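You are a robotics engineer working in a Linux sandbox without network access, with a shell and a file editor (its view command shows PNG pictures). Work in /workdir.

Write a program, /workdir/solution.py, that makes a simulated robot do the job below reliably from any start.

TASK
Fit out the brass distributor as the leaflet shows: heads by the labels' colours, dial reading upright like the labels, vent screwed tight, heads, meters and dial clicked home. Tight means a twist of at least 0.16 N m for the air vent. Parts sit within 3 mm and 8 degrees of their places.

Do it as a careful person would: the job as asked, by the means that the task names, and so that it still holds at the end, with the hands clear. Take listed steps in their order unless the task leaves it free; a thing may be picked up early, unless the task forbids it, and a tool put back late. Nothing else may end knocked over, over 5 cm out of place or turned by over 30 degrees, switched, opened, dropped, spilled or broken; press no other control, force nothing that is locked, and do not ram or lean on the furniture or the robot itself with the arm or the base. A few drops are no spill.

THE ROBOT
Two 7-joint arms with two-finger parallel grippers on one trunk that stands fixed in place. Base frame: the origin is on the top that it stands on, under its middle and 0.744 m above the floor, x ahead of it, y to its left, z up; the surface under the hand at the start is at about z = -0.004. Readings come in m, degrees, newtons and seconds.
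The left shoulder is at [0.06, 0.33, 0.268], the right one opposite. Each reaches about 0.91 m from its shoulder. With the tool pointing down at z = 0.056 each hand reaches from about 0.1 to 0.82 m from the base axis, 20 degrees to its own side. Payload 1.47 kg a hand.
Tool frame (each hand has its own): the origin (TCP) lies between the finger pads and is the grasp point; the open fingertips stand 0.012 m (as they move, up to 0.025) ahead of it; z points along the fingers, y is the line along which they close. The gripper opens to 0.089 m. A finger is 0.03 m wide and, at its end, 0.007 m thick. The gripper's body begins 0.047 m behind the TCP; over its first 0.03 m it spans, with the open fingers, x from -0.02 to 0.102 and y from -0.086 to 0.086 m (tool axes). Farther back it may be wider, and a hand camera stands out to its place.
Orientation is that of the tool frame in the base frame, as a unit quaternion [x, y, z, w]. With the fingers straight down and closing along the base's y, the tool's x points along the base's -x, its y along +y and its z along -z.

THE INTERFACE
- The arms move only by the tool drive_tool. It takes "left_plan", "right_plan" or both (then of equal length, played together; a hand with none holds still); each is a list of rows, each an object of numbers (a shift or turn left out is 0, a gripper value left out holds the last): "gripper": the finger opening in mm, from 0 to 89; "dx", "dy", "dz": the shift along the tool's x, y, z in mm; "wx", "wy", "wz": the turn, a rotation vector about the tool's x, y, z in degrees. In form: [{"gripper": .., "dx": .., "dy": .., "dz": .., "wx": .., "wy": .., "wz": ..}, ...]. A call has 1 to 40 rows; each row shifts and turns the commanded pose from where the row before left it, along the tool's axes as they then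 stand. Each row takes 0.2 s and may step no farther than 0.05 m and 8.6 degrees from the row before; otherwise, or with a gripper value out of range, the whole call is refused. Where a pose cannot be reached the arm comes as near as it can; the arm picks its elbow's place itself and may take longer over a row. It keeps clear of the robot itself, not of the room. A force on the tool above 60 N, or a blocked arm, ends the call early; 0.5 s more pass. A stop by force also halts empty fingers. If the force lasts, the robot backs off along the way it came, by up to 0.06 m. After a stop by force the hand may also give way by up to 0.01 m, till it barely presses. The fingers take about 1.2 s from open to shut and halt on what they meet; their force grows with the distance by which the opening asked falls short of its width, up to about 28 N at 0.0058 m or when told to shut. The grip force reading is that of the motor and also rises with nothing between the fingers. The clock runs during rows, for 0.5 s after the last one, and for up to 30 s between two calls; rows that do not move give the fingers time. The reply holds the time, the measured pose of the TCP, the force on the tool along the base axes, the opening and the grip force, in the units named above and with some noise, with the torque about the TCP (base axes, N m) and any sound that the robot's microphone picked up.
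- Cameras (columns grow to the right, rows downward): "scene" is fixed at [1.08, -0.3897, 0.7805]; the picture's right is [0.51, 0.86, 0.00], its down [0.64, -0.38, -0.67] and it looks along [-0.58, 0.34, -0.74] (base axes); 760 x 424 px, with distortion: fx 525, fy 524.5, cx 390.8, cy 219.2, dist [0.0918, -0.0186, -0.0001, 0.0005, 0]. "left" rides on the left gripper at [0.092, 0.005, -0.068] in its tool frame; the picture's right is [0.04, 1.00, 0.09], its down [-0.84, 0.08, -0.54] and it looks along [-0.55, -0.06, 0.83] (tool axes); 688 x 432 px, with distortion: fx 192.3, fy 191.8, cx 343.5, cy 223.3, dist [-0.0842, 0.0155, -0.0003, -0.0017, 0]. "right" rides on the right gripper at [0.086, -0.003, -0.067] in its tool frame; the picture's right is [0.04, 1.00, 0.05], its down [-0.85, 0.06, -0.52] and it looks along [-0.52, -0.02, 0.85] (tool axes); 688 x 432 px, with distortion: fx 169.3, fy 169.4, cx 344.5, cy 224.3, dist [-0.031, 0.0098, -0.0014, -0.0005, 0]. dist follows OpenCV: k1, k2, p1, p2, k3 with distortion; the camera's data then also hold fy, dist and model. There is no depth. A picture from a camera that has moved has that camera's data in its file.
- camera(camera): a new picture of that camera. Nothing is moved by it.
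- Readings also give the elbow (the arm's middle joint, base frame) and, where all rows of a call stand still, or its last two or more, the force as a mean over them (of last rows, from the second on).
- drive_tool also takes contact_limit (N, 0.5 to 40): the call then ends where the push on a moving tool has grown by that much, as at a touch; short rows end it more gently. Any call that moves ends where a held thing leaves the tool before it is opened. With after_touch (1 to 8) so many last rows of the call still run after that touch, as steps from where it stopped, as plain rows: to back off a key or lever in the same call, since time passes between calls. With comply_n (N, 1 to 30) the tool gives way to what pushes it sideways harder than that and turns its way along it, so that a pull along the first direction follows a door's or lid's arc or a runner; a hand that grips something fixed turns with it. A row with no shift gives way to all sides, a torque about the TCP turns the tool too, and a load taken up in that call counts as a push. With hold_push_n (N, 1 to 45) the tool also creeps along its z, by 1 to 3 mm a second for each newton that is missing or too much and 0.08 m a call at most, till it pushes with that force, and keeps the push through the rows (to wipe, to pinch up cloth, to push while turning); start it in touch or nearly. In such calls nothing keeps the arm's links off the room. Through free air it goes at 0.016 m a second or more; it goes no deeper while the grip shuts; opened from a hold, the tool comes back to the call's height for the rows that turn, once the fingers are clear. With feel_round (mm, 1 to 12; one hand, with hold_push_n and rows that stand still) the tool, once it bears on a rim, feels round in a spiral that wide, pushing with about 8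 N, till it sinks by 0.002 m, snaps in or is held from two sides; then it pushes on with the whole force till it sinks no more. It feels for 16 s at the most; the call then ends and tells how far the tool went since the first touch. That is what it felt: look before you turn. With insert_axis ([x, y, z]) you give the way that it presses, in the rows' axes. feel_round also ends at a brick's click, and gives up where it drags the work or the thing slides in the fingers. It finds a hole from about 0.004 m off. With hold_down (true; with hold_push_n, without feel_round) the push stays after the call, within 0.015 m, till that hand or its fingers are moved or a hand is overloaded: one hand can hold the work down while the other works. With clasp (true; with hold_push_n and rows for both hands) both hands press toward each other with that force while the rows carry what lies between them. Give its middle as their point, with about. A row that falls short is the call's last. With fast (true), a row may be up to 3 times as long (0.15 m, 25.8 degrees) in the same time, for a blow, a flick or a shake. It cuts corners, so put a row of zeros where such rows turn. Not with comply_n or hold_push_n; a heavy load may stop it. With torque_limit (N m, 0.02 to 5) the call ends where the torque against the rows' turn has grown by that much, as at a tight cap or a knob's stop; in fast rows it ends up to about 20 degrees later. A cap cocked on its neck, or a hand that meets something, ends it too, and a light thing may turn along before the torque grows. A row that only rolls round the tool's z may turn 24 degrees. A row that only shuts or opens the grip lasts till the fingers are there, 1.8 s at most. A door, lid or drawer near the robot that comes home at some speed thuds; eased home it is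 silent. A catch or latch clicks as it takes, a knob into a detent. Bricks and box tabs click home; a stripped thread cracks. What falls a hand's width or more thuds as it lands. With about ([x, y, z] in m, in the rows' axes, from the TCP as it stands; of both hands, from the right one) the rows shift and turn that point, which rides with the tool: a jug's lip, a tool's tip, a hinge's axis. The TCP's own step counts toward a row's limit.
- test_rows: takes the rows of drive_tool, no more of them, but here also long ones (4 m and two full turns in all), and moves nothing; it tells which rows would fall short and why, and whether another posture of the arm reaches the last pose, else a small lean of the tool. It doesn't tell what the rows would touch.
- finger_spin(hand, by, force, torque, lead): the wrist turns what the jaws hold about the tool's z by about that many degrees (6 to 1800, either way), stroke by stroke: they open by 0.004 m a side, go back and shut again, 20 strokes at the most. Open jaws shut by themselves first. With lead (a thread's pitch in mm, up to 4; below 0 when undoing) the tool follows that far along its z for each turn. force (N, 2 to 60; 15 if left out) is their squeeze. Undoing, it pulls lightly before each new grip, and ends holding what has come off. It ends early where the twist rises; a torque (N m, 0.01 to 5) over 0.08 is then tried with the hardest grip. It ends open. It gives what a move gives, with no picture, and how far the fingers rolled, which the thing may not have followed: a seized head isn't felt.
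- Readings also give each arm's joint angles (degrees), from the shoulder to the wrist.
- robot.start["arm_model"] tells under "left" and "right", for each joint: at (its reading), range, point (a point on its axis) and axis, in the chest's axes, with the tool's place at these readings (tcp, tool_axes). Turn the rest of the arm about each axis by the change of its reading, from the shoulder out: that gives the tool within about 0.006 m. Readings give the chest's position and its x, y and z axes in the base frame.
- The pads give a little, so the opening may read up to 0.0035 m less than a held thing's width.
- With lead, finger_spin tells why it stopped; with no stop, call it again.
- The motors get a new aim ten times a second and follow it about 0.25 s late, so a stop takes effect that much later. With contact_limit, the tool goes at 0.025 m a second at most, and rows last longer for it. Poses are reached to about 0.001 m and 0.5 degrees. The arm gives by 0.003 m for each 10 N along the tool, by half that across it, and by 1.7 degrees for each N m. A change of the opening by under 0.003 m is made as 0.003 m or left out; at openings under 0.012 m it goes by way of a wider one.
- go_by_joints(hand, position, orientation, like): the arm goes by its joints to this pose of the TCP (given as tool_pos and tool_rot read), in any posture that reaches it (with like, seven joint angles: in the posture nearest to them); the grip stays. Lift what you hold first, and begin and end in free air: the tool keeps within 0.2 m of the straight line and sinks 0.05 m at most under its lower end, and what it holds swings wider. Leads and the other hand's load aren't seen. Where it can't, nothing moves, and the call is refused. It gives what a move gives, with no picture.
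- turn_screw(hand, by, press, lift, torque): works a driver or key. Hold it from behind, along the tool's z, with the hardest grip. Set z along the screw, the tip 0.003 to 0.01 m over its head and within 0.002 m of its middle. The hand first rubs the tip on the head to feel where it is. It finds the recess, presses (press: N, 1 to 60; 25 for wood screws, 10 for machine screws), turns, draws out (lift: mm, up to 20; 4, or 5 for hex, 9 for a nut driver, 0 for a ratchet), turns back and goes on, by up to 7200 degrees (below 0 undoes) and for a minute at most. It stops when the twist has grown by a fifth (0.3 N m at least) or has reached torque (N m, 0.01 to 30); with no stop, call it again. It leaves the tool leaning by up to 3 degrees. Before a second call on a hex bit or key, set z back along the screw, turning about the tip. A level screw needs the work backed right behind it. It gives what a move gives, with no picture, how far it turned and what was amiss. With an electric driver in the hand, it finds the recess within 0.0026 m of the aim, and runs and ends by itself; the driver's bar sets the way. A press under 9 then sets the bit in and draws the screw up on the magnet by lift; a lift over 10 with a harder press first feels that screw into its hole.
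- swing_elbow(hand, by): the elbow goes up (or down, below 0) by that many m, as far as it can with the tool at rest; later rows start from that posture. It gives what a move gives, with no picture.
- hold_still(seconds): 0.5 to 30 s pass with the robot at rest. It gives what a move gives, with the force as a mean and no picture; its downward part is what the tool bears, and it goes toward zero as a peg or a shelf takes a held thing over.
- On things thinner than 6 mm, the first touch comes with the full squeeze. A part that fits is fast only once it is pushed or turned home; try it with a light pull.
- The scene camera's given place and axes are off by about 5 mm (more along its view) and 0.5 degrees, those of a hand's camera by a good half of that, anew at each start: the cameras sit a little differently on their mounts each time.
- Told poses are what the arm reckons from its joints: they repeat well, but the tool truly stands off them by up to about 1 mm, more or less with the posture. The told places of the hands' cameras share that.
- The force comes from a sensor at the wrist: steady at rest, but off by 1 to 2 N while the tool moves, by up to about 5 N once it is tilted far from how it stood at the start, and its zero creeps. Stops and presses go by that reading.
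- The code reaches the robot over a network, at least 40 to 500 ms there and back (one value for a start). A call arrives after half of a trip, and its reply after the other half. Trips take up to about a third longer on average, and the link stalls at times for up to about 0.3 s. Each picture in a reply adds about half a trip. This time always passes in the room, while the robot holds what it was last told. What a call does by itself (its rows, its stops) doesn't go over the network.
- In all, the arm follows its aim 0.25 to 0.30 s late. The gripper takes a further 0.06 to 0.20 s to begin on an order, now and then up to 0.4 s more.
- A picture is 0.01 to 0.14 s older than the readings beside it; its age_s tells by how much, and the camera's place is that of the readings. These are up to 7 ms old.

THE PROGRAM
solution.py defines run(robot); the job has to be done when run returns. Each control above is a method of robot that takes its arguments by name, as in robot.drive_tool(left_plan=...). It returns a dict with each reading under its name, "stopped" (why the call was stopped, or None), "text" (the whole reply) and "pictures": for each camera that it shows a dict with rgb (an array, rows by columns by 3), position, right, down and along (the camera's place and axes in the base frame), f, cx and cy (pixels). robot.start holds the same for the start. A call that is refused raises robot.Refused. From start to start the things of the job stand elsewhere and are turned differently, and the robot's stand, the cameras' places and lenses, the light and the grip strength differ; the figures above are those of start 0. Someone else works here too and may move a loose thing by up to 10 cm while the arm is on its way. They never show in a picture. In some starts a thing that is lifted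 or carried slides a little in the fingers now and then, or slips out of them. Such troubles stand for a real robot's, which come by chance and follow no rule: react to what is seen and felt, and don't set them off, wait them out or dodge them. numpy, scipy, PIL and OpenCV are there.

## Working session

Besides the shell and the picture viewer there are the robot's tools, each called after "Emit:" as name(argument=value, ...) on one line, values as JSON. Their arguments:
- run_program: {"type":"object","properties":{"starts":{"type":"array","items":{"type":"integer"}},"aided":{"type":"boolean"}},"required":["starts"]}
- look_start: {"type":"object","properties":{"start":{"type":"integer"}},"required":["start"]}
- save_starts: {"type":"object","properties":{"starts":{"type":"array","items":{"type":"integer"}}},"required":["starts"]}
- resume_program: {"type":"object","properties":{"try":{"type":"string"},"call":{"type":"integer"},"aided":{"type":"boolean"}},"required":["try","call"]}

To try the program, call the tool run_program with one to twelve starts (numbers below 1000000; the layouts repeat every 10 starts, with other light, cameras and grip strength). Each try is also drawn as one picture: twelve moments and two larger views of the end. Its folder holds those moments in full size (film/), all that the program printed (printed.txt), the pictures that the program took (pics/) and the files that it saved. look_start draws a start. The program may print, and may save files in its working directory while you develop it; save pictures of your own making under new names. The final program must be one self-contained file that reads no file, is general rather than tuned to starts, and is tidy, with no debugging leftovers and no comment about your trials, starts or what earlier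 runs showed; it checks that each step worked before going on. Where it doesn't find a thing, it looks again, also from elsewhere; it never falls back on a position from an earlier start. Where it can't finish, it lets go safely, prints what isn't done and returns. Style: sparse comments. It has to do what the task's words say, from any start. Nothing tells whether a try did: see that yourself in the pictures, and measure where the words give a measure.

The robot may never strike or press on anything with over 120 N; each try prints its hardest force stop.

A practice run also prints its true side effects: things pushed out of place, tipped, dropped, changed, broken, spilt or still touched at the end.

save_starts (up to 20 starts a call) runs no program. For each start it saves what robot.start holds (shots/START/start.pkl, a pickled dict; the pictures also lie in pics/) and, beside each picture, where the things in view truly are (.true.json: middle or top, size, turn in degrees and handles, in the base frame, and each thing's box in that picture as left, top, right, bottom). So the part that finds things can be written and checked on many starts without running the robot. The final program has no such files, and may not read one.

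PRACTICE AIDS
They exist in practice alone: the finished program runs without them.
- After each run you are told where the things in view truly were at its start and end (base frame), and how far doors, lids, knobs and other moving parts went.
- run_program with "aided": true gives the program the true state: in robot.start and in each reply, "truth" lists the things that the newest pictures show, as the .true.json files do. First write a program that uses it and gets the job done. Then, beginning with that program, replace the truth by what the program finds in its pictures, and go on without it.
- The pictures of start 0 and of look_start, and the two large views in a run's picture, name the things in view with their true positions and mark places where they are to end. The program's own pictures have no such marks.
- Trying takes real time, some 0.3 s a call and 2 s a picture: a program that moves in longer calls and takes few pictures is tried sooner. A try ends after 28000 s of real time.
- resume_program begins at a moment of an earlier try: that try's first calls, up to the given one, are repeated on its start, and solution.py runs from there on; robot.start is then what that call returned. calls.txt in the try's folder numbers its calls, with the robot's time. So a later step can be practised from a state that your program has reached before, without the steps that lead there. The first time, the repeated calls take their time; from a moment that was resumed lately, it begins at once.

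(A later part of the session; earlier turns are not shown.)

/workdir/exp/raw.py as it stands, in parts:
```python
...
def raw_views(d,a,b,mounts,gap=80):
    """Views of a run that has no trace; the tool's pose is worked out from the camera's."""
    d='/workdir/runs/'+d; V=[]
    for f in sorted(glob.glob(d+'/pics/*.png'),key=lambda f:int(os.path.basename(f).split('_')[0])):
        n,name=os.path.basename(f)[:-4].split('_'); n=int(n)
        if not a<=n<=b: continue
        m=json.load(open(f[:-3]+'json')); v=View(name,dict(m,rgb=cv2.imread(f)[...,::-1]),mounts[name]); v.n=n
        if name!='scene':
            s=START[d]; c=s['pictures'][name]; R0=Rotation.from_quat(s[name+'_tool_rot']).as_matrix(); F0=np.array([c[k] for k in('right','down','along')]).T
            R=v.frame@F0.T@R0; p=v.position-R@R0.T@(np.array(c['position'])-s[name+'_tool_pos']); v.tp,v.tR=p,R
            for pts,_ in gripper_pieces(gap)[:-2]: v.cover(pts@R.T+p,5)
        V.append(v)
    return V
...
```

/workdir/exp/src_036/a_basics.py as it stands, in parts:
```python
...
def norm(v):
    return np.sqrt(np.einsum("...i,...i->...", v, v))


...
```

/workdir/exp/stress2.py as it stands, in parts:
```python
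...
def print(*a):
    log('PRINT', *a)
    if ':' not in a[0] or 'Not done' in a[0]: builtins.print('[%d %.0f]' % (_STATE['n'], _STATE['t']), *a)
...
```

View /workdir/v/ends.png

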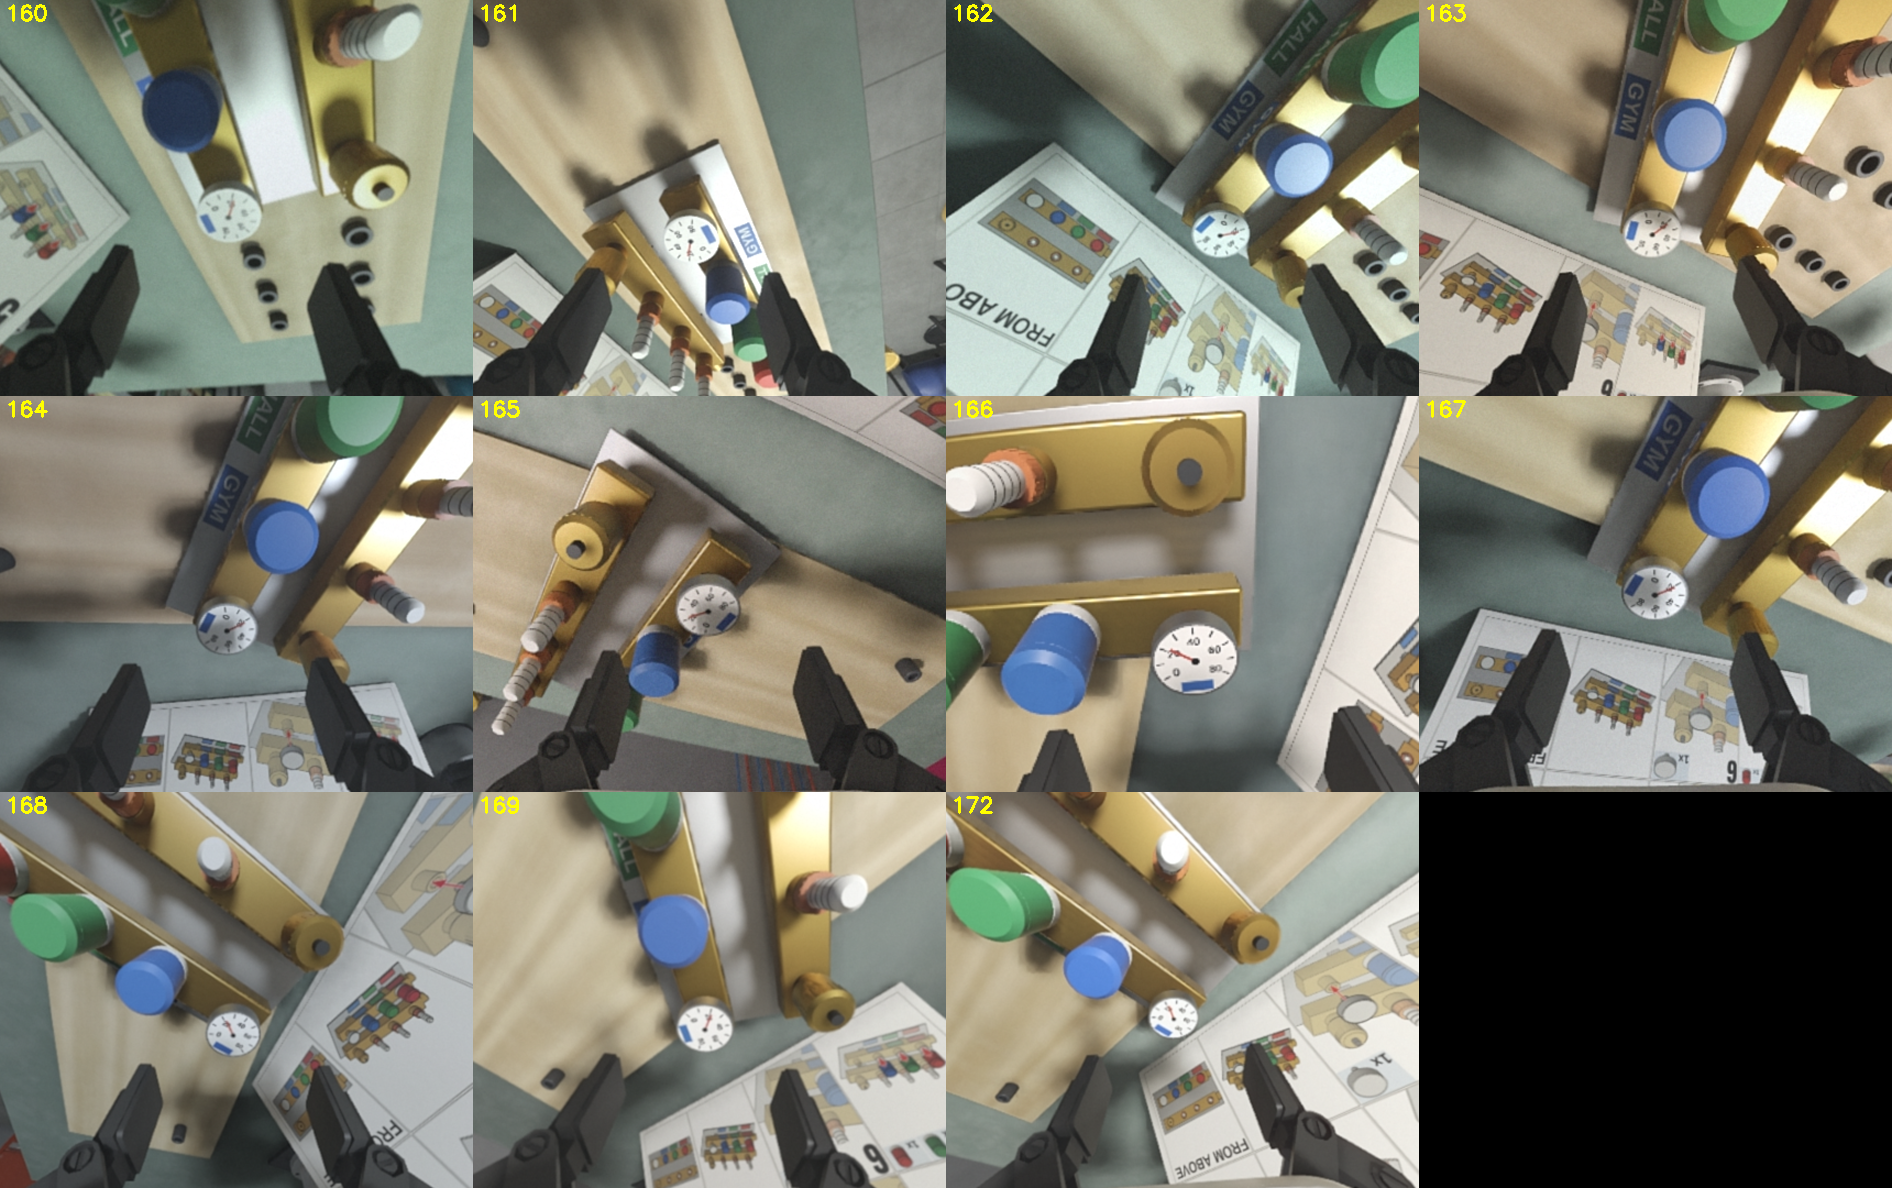

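```bash
cd /workdir && cat > exp/ends.py <<'P'
import numpy as np,sys
# distributor x y z yaw | red | green | blue | 3 meters | vent | dial | dial yaw   (mm, degrees)
def check(E):
  for s,t in E.items():
    v=np.array(t.split(),float); D,yaw=v[:3],v[3]; P=v[4:-1].reshape(8,3)-D
    c,n=np.cos(np.radians(yaw)),np.sin(np.radians(yaw)); L=P@np.array([[c,-n,0],[n,c,0],[0,0,1]])
    L[3:6]=L[3:6][np.argsort(L[3:6,0])]
    X=(-93.7,-32.6,28.5); N=np.array([(x,-31.3,34.7) for x in X]+[(x,48.5,42) for x in X]+[(93.8,48.5,36.7),(93.8,-31.3,29.5)])
    a,b=N-N.mean(0),L-L.mean(0); U,S,Vt=np.linalg.svd(a.T@b); R=U@np.diag([1,1,np.linalg.det(U@Vt)])@Vt; k=(a@R*b).sum()/(a*a).sum()
    print(s,'size %.3f'%k,'worst off %.1f mm'%np.linalg.norm(k*N@R-L,axis=1).max(),'dial %+d deg'%((v[-1]-yaw+180)%360-180))
P
python3 - <<'P'
exec(open('/workdir/exp/ends.py').read())
check({
160:"496 -67 36 -81 450 21 71 460 -39 71 469 -100 71 529 33 78 539 -27 78 548 -87 78 558 -152 73 479 -164 66 -79",
161:"504 83 40 88 534 -16 77 536 48 77 539 112 76 452 51 84 449 -13 84 455 116 84 457 185 79 542 182 71 87",
162:"470 72 37 -178 563 107 73 501 105 72 440 103 71 504 24 79 566 27 80 443 22 79 376 20 73 374 100 65 180",
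163:"503 -34 33 -171 594 14 69 531 4 69 468 -6 69 481 -89 77 608 -69 76 544 -79 76 413 -100 71 400 -17 63 -169",
164:"497 21 41 118 573 -51 78 542 7 78 512 64 78 437 24 86 498 -90 86 468 -33 86 405 86 80 480 125 72 117",
165:"517 -115 31 177 613 -89 66 551 -85 66 489 -81 67 547 -166 73 485 -163 73 609 -170 74 418 -159 68 423 -78 61 177",
166:"485 40 32 -167 569 93 68 509 79 67 449 65 67 587 14 76 467 -14 74 527 0 75 403 -29 67 385 49 60 -165",
167:"472 46 33 -179 570 82 71 505 80 70 440 79 69 571 -3 79 507 -4 78 442 -5 77 372 -7 70 371 78 63 -178",
168:"456 94 34 175 552 117 68 491 122 68 430 128 68 484 42 76 423 48 76 545 37 76 358 53 70 364 133 63 177",
169:"468 -122 39 154 569 -135 75 512 -107 75 455 -79 75 475 -182 82 532 -210 82 419 -153 82 358 -123 77 394 -49 69 155",
172:"470 72 37 -178 563 107 73 501 105 72 440 102 71 504 24 79 566 27 80 443 22 79 377 19 73 374 100 65 -177"})
P
```

```text
160 size 1.000 worst off 0.9 mm dial +2 deg
161 size 1.058 worst off 1.7 mm dial -1 deg
162 size 1.010 worst off 1.0 mm dial -2 deg
163 size 1.051 worst off 1.3 mm dial +2 deg
164 size 1.061 worst off 1.1 mm dial -1 deg
165 size 1.018 worst off 1.2 mm dial +0 deg
166 size 1.010 worst off 1.0 mm dial +2 deg
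167 size 1.062 worst off 1.1 mm dial +1 deg
168 size 1.004 worst off 1.3 mm dial +2 deg
169 size 1.039 worst off 1.5 mm dial +1 deg
172 size 1.009 worst off 1.0 mm dial +1 deg
```

Emit:
run_program(starts=[173,174,175,176,177,178,179,181])

```text
start 173: the program ran to its end; ended at 1360 s after 709 calls; force stops 0; side effects: none; picture: runs/038_start173/film.png
truly, at the start (base frame, m): brass distributor middle [0.503, -0.034, 0.033], turned -171.0 degrees; valve insert middle [0.607, -0.25, 0.0], turned -95.0 degrees; valve insert middle [0.422, -0.331, 0.018], turned 70.0 degrees; valve insert middle [0.425, -0.404, 0.009], turned -180.0 degrees; red valve head middle [0.65, 0.175, 0.018], turned -27.0 degrees; flow meter middle [0.442, -0.177, 0.01], turned -20.0 degrees; green valve head middle [0.577, 0.227, 0.018], turned 39.0 degrees; flow meter middle [0.387, -0.187, 0.009], turned -50.0 degrees; blue valve head middle [0.763, 0.239, 0.009], turned 118.0 degrees; flow meter middle [0.38, -0.268, 0.009], turned -133.0 degrees; air vent middle [0.488, 0.173, 0.015], turned 23.0 degrees; temperature dial middle [0.513, 0.351, 0.016], turned 82.0 degrees; distributor parts board middle [0.501, 0.001, 0.006], turned 81.0 degrees; distributor leaflet middle [0.195, 0.045, 0.123], turned 84.0 degrees
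truly, at the end (base frame, m): brass distributor middle [0.503, -0.034, 0.033], turned -171.0 degrees; red valve head middle [0.595, 0.014, 0.069], turned -139.0 degrees; flow meter middle [0.481, -0.089, 0.077], turned 100.0 degrees; green valve head middle [0.532, 0.004, 0.069], turned -130.0 degrees; flow meter middle [0.608, -0.069, 0.076], turned 78.0 degrees; blue valve head middle [0.468, -0.006, 0.069], turned 85.0 degrees; flow meter middle [0.545, -0.079, 0.076], turned -26.0 degrees; air vent middle [0.413, -0.1, 0.071], turned 32.0 degrees; temperature dial middle [0.4, -0.017, 0.063], turned -172.0 degrees
air vent: tightened with 0.42 N m
valve insert: the valve insert is no longer where it was
valve insert: the valve insert is no longer where it was
The distributor is fitted out.

start 174: the program ran to its end; ended at 1364 s after 797 calls; force stops 0; side effects: none; picture: runs/038_start174/film.png
truly, at the start (base frame, m): brass distributor middle [0.497, 0.021, 0.041], turned 118.0 degrees; valve insert middle [0.337, -0.351, 0.026], turned 145.0 degrees; valve insert middle [0.369, -0.196, 0.026], turned -2.0 degrees; valve insert middle [0.373, -0.327, 0.026], turned -133.0 degrees; red valve head middle [0.671, 0.084, 0.026], turned 42.0 degrees; flow meter middle [0.288, -0.149, 0.018], turned -13.0 degrees; green valve head middle [0.71, 0.153, 0.026], turned 87.0 degrees; flow meter middle [0.268, -0.219, 0.018], turned -132.0 degrees; blue valve head middle [0.839, 0.197, 0.017], turned -97.0 degrees; flow meter middle [0.209, -0.224, 0.018], turned 12.0 degrees; air vent middle [0.567, 0.203, 0.034], turned 52.0 degrees; temperature dial middle [0.664, 0.295, 0.024], turned 138.0 degrees; distributor leaflet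 middle [0.256, 0.255, 0.131], turned 57.0 degrees
truly, at the end (base frame, m): brass distributor middle [0.497, 0.022, 0.041], turned 118.0 degrees; red valve head middle [0.572, -0.05, 0.078], turned -76.0 degrees; flow meter middle [0.437, 0.024, 0.086], turned 87.0 degrees; green valve head middle [0.542, 0.007, 0.078], turned -55.0 degrees; flow meter middle [0.498, -0.09, 0.086], turned -58.0 degrees; blue valve head middle [0.512, 0.064, 0.078], turned -141.0 degrees; flow meter middle [0.467, -0.033, 0.086], turned 129.0 degrees; air vent middle [0.404, 0.086, 0.08], turned -147.0 degrees; temperature dial middle [0.479, 0.126, 0.072], turned 119.0 degrees; distributor leaflet middle [0.256, 0.255, 0.131], turned 57.0 degrees
air vent: tightened with 0.57 N m
valve insert: the valve insert is no longer where it was
valve insert: the valve insert is no longer where it was
The distributor is fitted out.

start 175: the program ran to its end; ended at 1410 s after 803 calls; force stops 0; side effects: none; picture: runs/038_start175/film.png
truly, at the start (base frame, m): brass distributor middle [0.517, -0.116, 0.031], turned 176.0 degrees; valve insert middle [0.661, -0.314, 0.017], turned -156.0 degrees; valve insert middle [0.589, -0.413, 0.017], turned 61.0 degrees; valve insert middle [0.665, -0.482, 0.008], turned 59.0 degrees; red valve head middle [0.504, 0.082, 0.017], turned -74.0 degrees; flow meter middle [0.496, -0.268, 0.009], turned -13.0 degrees; green valve head middle [0.494, 0.199, 0.017], turned -158.0 degrees; flow meter middle [0.456, -0.312, 0.008], turned 49.0 degrees; blue valve head middle [0.631, 0.252, 0.013], turned -15.0 degrees; flow meter middle [0.547, -0.454, 0.008], turned -64.0 degrees; air vent middle [0.414, 0.112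, 0.014], turned 54.0 degrees; temperature dial middle [0.378, 0.221, 0.015], turned -38.0 degrees; distributor leaflet middle [0.222, -0.162, 0.123], turned 103.0 degrees; distributor parts board middle [0.516, -0.096, 0.005], turned 100.0 degrees
truly, at the end (base frame, m): brass distributor middle [0.516, -0.115, 0.031], turned 177.0 degrees; red valve head middle [0.613, -0.089, 0.066], turned -111.0 degrees; flow meter middle [0.546, -0.166, 0.073], turned 77.0 degrees; green valve head middle [0.551, -0.085, 0.066], turned -162.0 degrees; flow meter middle [0.484, -0.162, 0.073], turned -83.0 degrees; blue valve head middle [0.489, -0.081, 0.066], turned -35.0 degrees; flow meter middle [0.608, -0.17, 0.074], turned 112.0 degrees; air vent middle [0.418, -0.158, 0.068], turned -114.0 degrees; temperature dial middle [0.423, -0.077, 0.061], turned 176.0 degrees
air vent: tightened with 0.51 N m
flow meter: the hand stopped on its way up: stopped in row 5 (right hand): the held thing left the tool; the commanded pose is now the measured one
flow meter: the flow meter is no longer where it was
flow meter: the hand stopped on its way up: stopped in row 5 (left hand): the held thing left the tool; the commanded pose is now the measured one
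flow meter: the flow meter is no longer where it was
The distributor is fitted out.

start 176: the program ran to its end; ended at 1193 s after 675 calls; force stops 0; side effects: none; picture: runs/038_start176/film.png
truly, at the start (base frame, m): brass distributor middle [0.487, 0.04, 0.032], turned -167.0 degrees; valve insert middle [0.585, -0.317, 0.002], turned -1.0 degrees; valve insert middle [0.591, -0.226, 0.019], turned -100.0 degrees; valve insert middle [0.633, -0.206, 0.019], turned 90.0 degrees; red valve head middle [0.519, 0.19, 0.019], turned 66.0 degrees; flow meter middle [0.466, -0.101, 0.032], turned 89.0 degrees; green valve head middle [0.544, 0.294, 0.019], turned -35.0 degrees; flow meter middle [0.455, -0.134, 0.011], turned -28.0 degrees; blue valve head middle [0.586, 0.418, 0.024], turned 89.0 degrees; flow meter middle [0.427, -0.205, 0.011], turned -132.0 degrees; air vent middle [0.425, 0.201, 0.016], turned -54.0 degrees; temperature dial middle [0.47, 0.288, 0.017], turned -128.0 degrees; distributor parts board middle [0.522, 0.087, 0.007], turned 89.0 degrees; distributor leaflet middle [0.184, -0.015, 0.125], turned 91.0 degrees
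truly, at the end (base frame, m): brass distributor middle [0.485, 0.04, 0.032], turned -167.0 degrees; red valve head middle [0.569, 0.092, 0.068], turned 35.0 degrees; flow meter middle [0.588, 0.014, 0.076], turned 87.0 degrees; green valve head middle [0.509, 0.079, 0.067], turned 27.0 degrees; flow meter middle [0.468, -0.014, 0.074], turned -91.0 degrees; blue valve head middle [0.449, 0.064, 0.066], turned 117.0 degrees; flow meter middle [0.528, 0.0, 0.075], turned 109.0 degrees; air vent middle [0.403, -0.029, 0.067], turned 54.0 degrees; temperature dial middle [0.385, 0.049, 0.06], turned -165.0 degrees
air vent: tightened with 0.43 N m
The distributor is fitted out.

start 177: the program ran to its end; ended at 1305 s after 703 calls; force stops 0; side effects: none; picture: runs/038_start177/film.png
truly, at the start (base frame, m): brass distributor middle [0.473, 0.046, 0.033], turned -179.0 degrees; valve insert middle [0.67, -0.287, 0.02], turned -36.0 degrees; valve insert middle [0.624, -0.235, 0.02], turned -135.0 degrees; valve insert middle [0.632, -0.149, 0.02], turned 176.0 degrees; red valve head middle [0.526, 0.189, 0.02], turned -105.0 degrees; flow meter middle [0.431, -0.124, 0.011], turned 10.0 degrees; green valve head middle [0.489, 0.33, 0.02], turned -173.0 degrees; flow meter middle [0.454, -0.213, 0.011], turned 11.0 degrees; blue valve head middle [0.506, 0.443, 0.02], turned 121.0 degrees; flow meter middle [0.478, -0.277, 0.011], turned 42.0 degrees; air vent middle [0.373, 0.254, 0.017], turned -147.0 degrees; temperature dial middle [0.369, 0.334, 0.018], turned 175.0 degrees; distributor parts board middle [0.498, 0.071, 0.007], turned 99.0 degrees; distributor leaflet middle [0.17, -0.027, 0.125], turned 105.0 degrees
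truly, at the end (base frame, m): brass distributor middle [0.471, 0.047, 0.033], turned -179.0 degrees; red valve head middle [0.569, 0.082, 0.071], turned 20.0 degrees; flow meter middle [0.506, -0.004, 0.078], turned 58.0 degrees; green valve head middle [0.505, 0.081, 0.07], turned 87.0 degrees; flow meter middle [0.57, -0.003, 0.079], turned -61.0 degrees; blue valve head middle [0.44, 0.079, 0.069], turned 100.0 degrees; flow meter middle [0.441, -0.005, 0.077], turned -90.0 degrees; air vent middle [0.372, -0.006, 0.07], turned -56.0 degrees; temperature dial middle [0.37, 0.078, 0.063], turned -178.0 degrees
air vent: tightened with 0.45 N m
The distributor is fitted out.

start 178: the program ran to its end; ended at 1521 s after 833 calls; force stops 0; side effects: none; picture: runs/038_start178/film.png
truly, at the start (base frame, m): brass distributor middle [0.456, 0.094, 0.034], turned 175.0 degrees; valve insert middle [0.572, -0.157, 0.019], turned 167.0 degrees; valve insert middle [0.684, -0.199, 0.002], turned -74.0 degrees; valve insert middle [0.577, -0.044, 0.019], turned -170.0 degrees; red valve head middle [0.55, 0.273, 0.011], turned 20.0 degrees; flow meter middle [0.428, -0.065, 0.011], turned 84.0 degrees; green valve head middle [0.438, 0.372, 0.025], turned 104.0 degrees; flow meter middle [0.422, -0.114, 0.011], turned 23.0 degrees; blue valve head middle [0.49, 0.419, 0.019], turned -54.0 degrees; flow meter middle [0.501, -0.221, 0.011], turned -7.0 degrees; air vent middle [0.331, 0.298, 0.016], turned -26.0 degrees; temperature dial middle [0.284, 0.375, 0.014], turned 83.0 degrees; distributor leaflet middle [0.196, 0.013, 0.126], turned 103.0 degrees; distributor parts board middle [0.447, 0.102, 0.008], turned 104.0 degrees
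truly, at the end (base frame, m): brass distributor middle [0.452, 0.094, 0.034], turned 175.0 degrees; red valve head middle [0.548, 0.117, 0.068], turned 110.0 degrees; flow meter middle [0.419, 0.048, 0.076], turned -32.0 degrees; green valve head middle [0.487, 0.122, 0.068], turned 98.0 degrees; flow meter middle [0.48, 0.043, 0.076], turned -53.0 degrees; blue valve head middle [0.426, 0.128, 0.068], turned 82.0 degrees; flow meter middle [0.541, 0.037, 0.076], turned -54.0 degrees; air vent middle [0.353, 0.054, 0.07], turned -99.0 degrees; temperature dial middle [0.361, 0.134, 0.063], turned 175.0 degrees
air vent: the air vent has slipped
air vent: the air vent is no longer where it was
air vent: tightened with 0.43 N m
The distributor is fitted out.

start 179: the program ran to its end; ended at 1198 s after 701 calls; force stops 0; side effects: none; picture: runs/038_start179/film.png
truly, at the start (base frame, m): brass distributor middle [0.468, -0.122, 0.039], turned 154.0 degrees; valve insert middle [0.617, -0.332, 0.024], turned 177.0 degrees; valve insert middle [0.615, -0.381, 0.024], turned 141.0 degrees; valve insert middle [0.509, -0.285, 0.024], turned 63.0 degrees; red valve head middle [0.539, 0.081, 0.024], turned -58.0 degrees; flow meter middle [0.421, -0.326, 0.016], turned -50.0 degrees; green valve head middle [0.502, 0.153, 0.024], turned 171.0 degrees; flow meter middle [0.416, -0.364, 0.016], turned -68.0 degrees; blue valve head middle [0.63, 0.289, 0.016], turned 19.0 degrees; flow meter middle [0.438, -0.467, 0.016], turned 171.0 degrees; air vent middle [0.398, 0.124, 0.021], turned -123.0 degrees; temperature dial middle [0.411, 0.246, 0.022], turned -19.0 degrees; distributor parts board middle [0.495, -0.105, 0.012],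 turned 91.0 degrees; distributor leaflet middle [0.17, 0.001, 0.13], turned 91.0 degrees
truly, at the end (base frame, m): brass distributor middle [0.468, -0.122, 0.039], turned 154.0 degrees; red valve head middle [0.569, -0.135, 0.075], turned -121.0 degrees; flow meter middle [0.475, -0.181, 0.082], turned 151.0 degrees; green valve head middle [0.512, -0.107, 0.075], turned -131.0 degrees; flow meter middle [0.532, -0.21, 0.082], turned -38.0 degrees; blue valve head middle [0.455, -0.079, 0.075], turned -133.0 degrees; flow meter middle [0.419, -0.153, 0.082], turned -98.0 degrees; air vent middle [0.358, -0.123, 0.077], turned 136.0 degrees; temperature dial middle [0.394, -0.049, 0.069], turned 153.0 degrees
air vent: tightened with 0.50 N m
The distributor is fitted out.

start 181: the program ran to its end; ended at 1868 s after 1201 calls; force stops 0; side effects: none; picture: runs/038_start181/film.png
truly, at the start (base frame, m): brass distributor middle [0.505, 0.083, 0.04], turned 88.0 degrees; valve insert middle [0.502, -0.228, 0.025], turned 15.0 degrees; valve insert middle [0.567, -0.204, 0.025], turned 126.0 degrees; valve insert middle [0.635, -0.183, 0.016], turned 3.0 degrees; red valve head middle [0.608, 0.305, 0.025], turned -134.0 degrees; flow meter middle [0.46, -0.096, 0.017], turned -113.0 degrees; green valve head middle [0.686, 0.391, 0.022], turned 16.0 degrees; flow meter middle [0.408, -0.131, 0.017], turned 59.0 degrees; blue valve head middle [0.54, 0.544, 0.016], turned -60.0 degrees; flow meter middle [0.453, -0.269, 0.017], turned 145.0 degrees; air vent middle [0.425, 0.28, 0.022], turned 33.0 degrees; temperature dial middle [0.46, 0.43, 0.023], turned 74.0 degrees; distributor leaflet middle [0.196, 0.017, 0.13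], turned 89.0 degrees; distributor parts board middle [0.503, 0.079, 0.013], turned 88.0 degrees
truly, at the end (base frame, m): brass distributor middle [0.496, 0.087, 0.04], turned 91.0 degrees; red valve head middle [0.531, -0.011, 0.076], turned -66.0 degrees; flow meter middle [0.446, 0.052, 0.084], turned 132.0 degrees; green valve head middle [0.53, 0.054, 0.077], turned 109.0 degrees; flow meter middle [0.447, -0.012, 0.084], turned -48.0 degrees; blue valve head middle [0.529, 0.118, 0.077], turned 118.0 degrees; flow meter middle [0.445, 0.117, 0.084], turned -22.0 degrees; air vent middle [0.444, 0.186, 0.079], turned 90.0 degrees; temperature dial middle [0.528, 0.187, 0.071], turned 92.0 degrees
air vent: the arm stopped short: stopped (left hand): the held thing left the tool; the commanded pose is now the measured one
air vent: the air vent is no longer where it was
air vent: the hand stopped on its way up: stopped in row 5 (left hand): the held thing left the tool; the commanded pose is now the measured one
air vent: the air vent is no longer where it was
air vent: tightened with 0.51 N m
flow meter: the arm stopped short: stopped (right hand): the held thing left the tool; the commanded pose is now the measured one
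flow meter: the flow meter is no longer where it was
green valve head: the hand stopped on its way up: stopped in row 5 (left hand): the held thing left the tool; the commanded pose is now the measured one
green valve head: the green valve head is no longer where it was
The distributor is fitted out.
```

```bash
cd /workdir && export OMP_NUM_THREADS=1 && python3 - <<'P'
exec(open('/workdir/exp/ends.py').read())
check({
173:"503 -34 33 -171 595 14 69 532 4 69 468 -6 69 481 -89 77 608 -69 76 545 -79 76 413 -100 71 400 -17 63 -172",
174:"497 22 41 118 572 -50 78 542 7 78 512 64 78 437 24 86 498 -90 86 467 -33 86 404 86 80 479 126 72 119",
175:"516 -115 31 177 613 -89 66 551 -85 66 489 -81 66 546 -166 73 484 -162 73 608 -170 74 418 -158 68 423 -77 61 176",
176:"485 40 32 -167 569 92 68 509 79 67 449 64 66 588 14 76 468 -14 74 528 0 75 403 -29 67 385 49 60 -165",
177:"471 47 33 -179 569 82 71 505 81 70 440 79 69 506 -4 78 570 -3 79 441 -5 77 372 -6 70 370 78 63 -178",
178:"452 94 34 175 548 117 68 487 122 68 426 128 68 419 48 76 480 43 76 541 37 76 353 54 70 361 134 63 175",
179:"468 -122 39 154 569 -135 75 512 -107 75 455 -79 75 475 -181 82 532 -210 82 419 -153 82 358 -123 77 394 -49 69 153",
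181:"496 87 40 91 531 -11 76 530 54 77 529 118 77 446 52 84 447 -12 84 445 117 84 444 186 79 528 187 71 92"})
import glob,cv2
ims=[]
for d in sorted(glob.glob('runs/038_start*')):
    fs=sorted([f for f in glob.glob(d+'/pics/*.png') if 'scene' not in f], key=lambda f:int(f.split('/')[-1].split('_')[0]))
    im=cv2.imread(fs[-1]); im=cv2.resize(im[20:380,130:560],None,fx=1.0,fy=1.0,interpolation=cv2.INTER_CUBIC)
    cv2.putText(im,d[-3:],(5,20),0,0.7,(0,255,255),2); ims.append(im)
cv2.imwrite('v/ends2.png',np.vstack([np.hstack(ims[i:i+4]) for i in range(0,len(ims),4)]))
P
cmp solution.py runs/038_start181/solution.py && cmp solution.py runs/036_start160/solution.py && echo same; grep -c "left the tool\|has slipped" runs/03[678]_*/printed.txt
```

```text
173 size 1.054 worst off 1.3 mm dial -1 deg
174 size 1.062 worst off 1.2 mm dial +1 deg
175 size 1.016 worst off 0.7 mm dial -1 deg
176 size 1.010 worst off 0.9 mm dial +2 deg
177 size 1.060 worst off 0.8 mm dial +1 deg
178 size 1.004 worst off 1.3 mm dial +0 deg
179 size 1.038 worst off 1.6 mm dial -1 deg
181 size 1.055 worst off 1.2 mm dial +1 deg
same
runs/036_start160/printed.txt:0
runs/036_start161/printed.txt:0
runs/036_start162/printed.txt:2
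runs/036_start163/printed.txt:0
runs/036_start164/printed.txt:0
runs/036_start165/printed.txt:0
runs/037_start166/printed.txt:0
runs/037_start167/printed.txt:0
runs/037_start168/printed.txt:2
runs/037_start169/printed.txt:1
runs/037_start170/printed.txt:3
runs/037_start172/printed.txt:0
runs/038_start173/printed.txt:0
runs/038_start174/printed.txt:0
runs/038_start175/printed.txt:2
runs/038_start176/printed.txt:0
runs/038_start177/printed.txt:0
runs/038_start178/printed.txt:1
runs/038_start179/printed.txt:0
runs/038_start181/printed.txt:4
```

View /workdir/v/ends2.png

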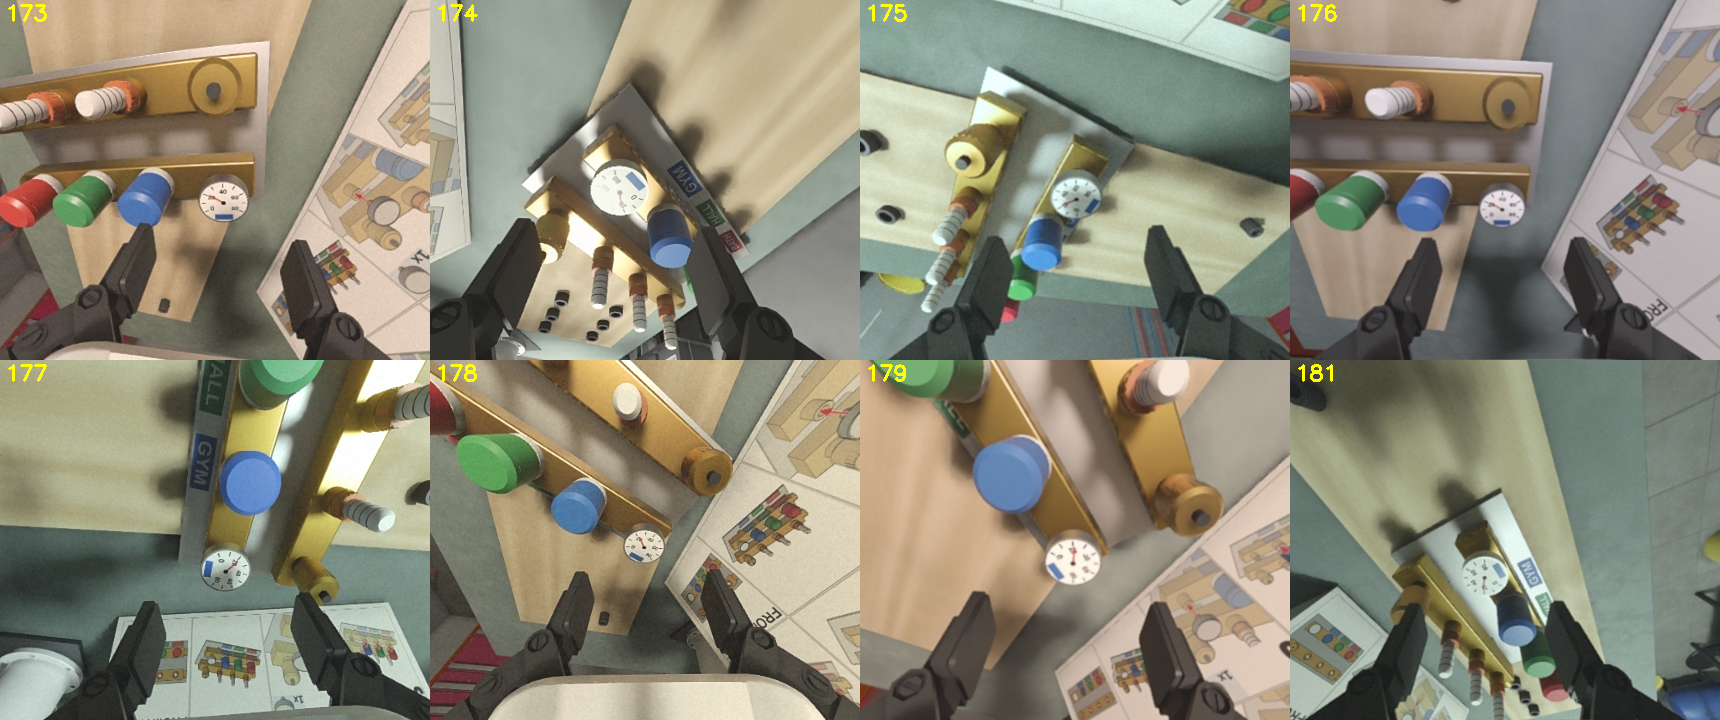

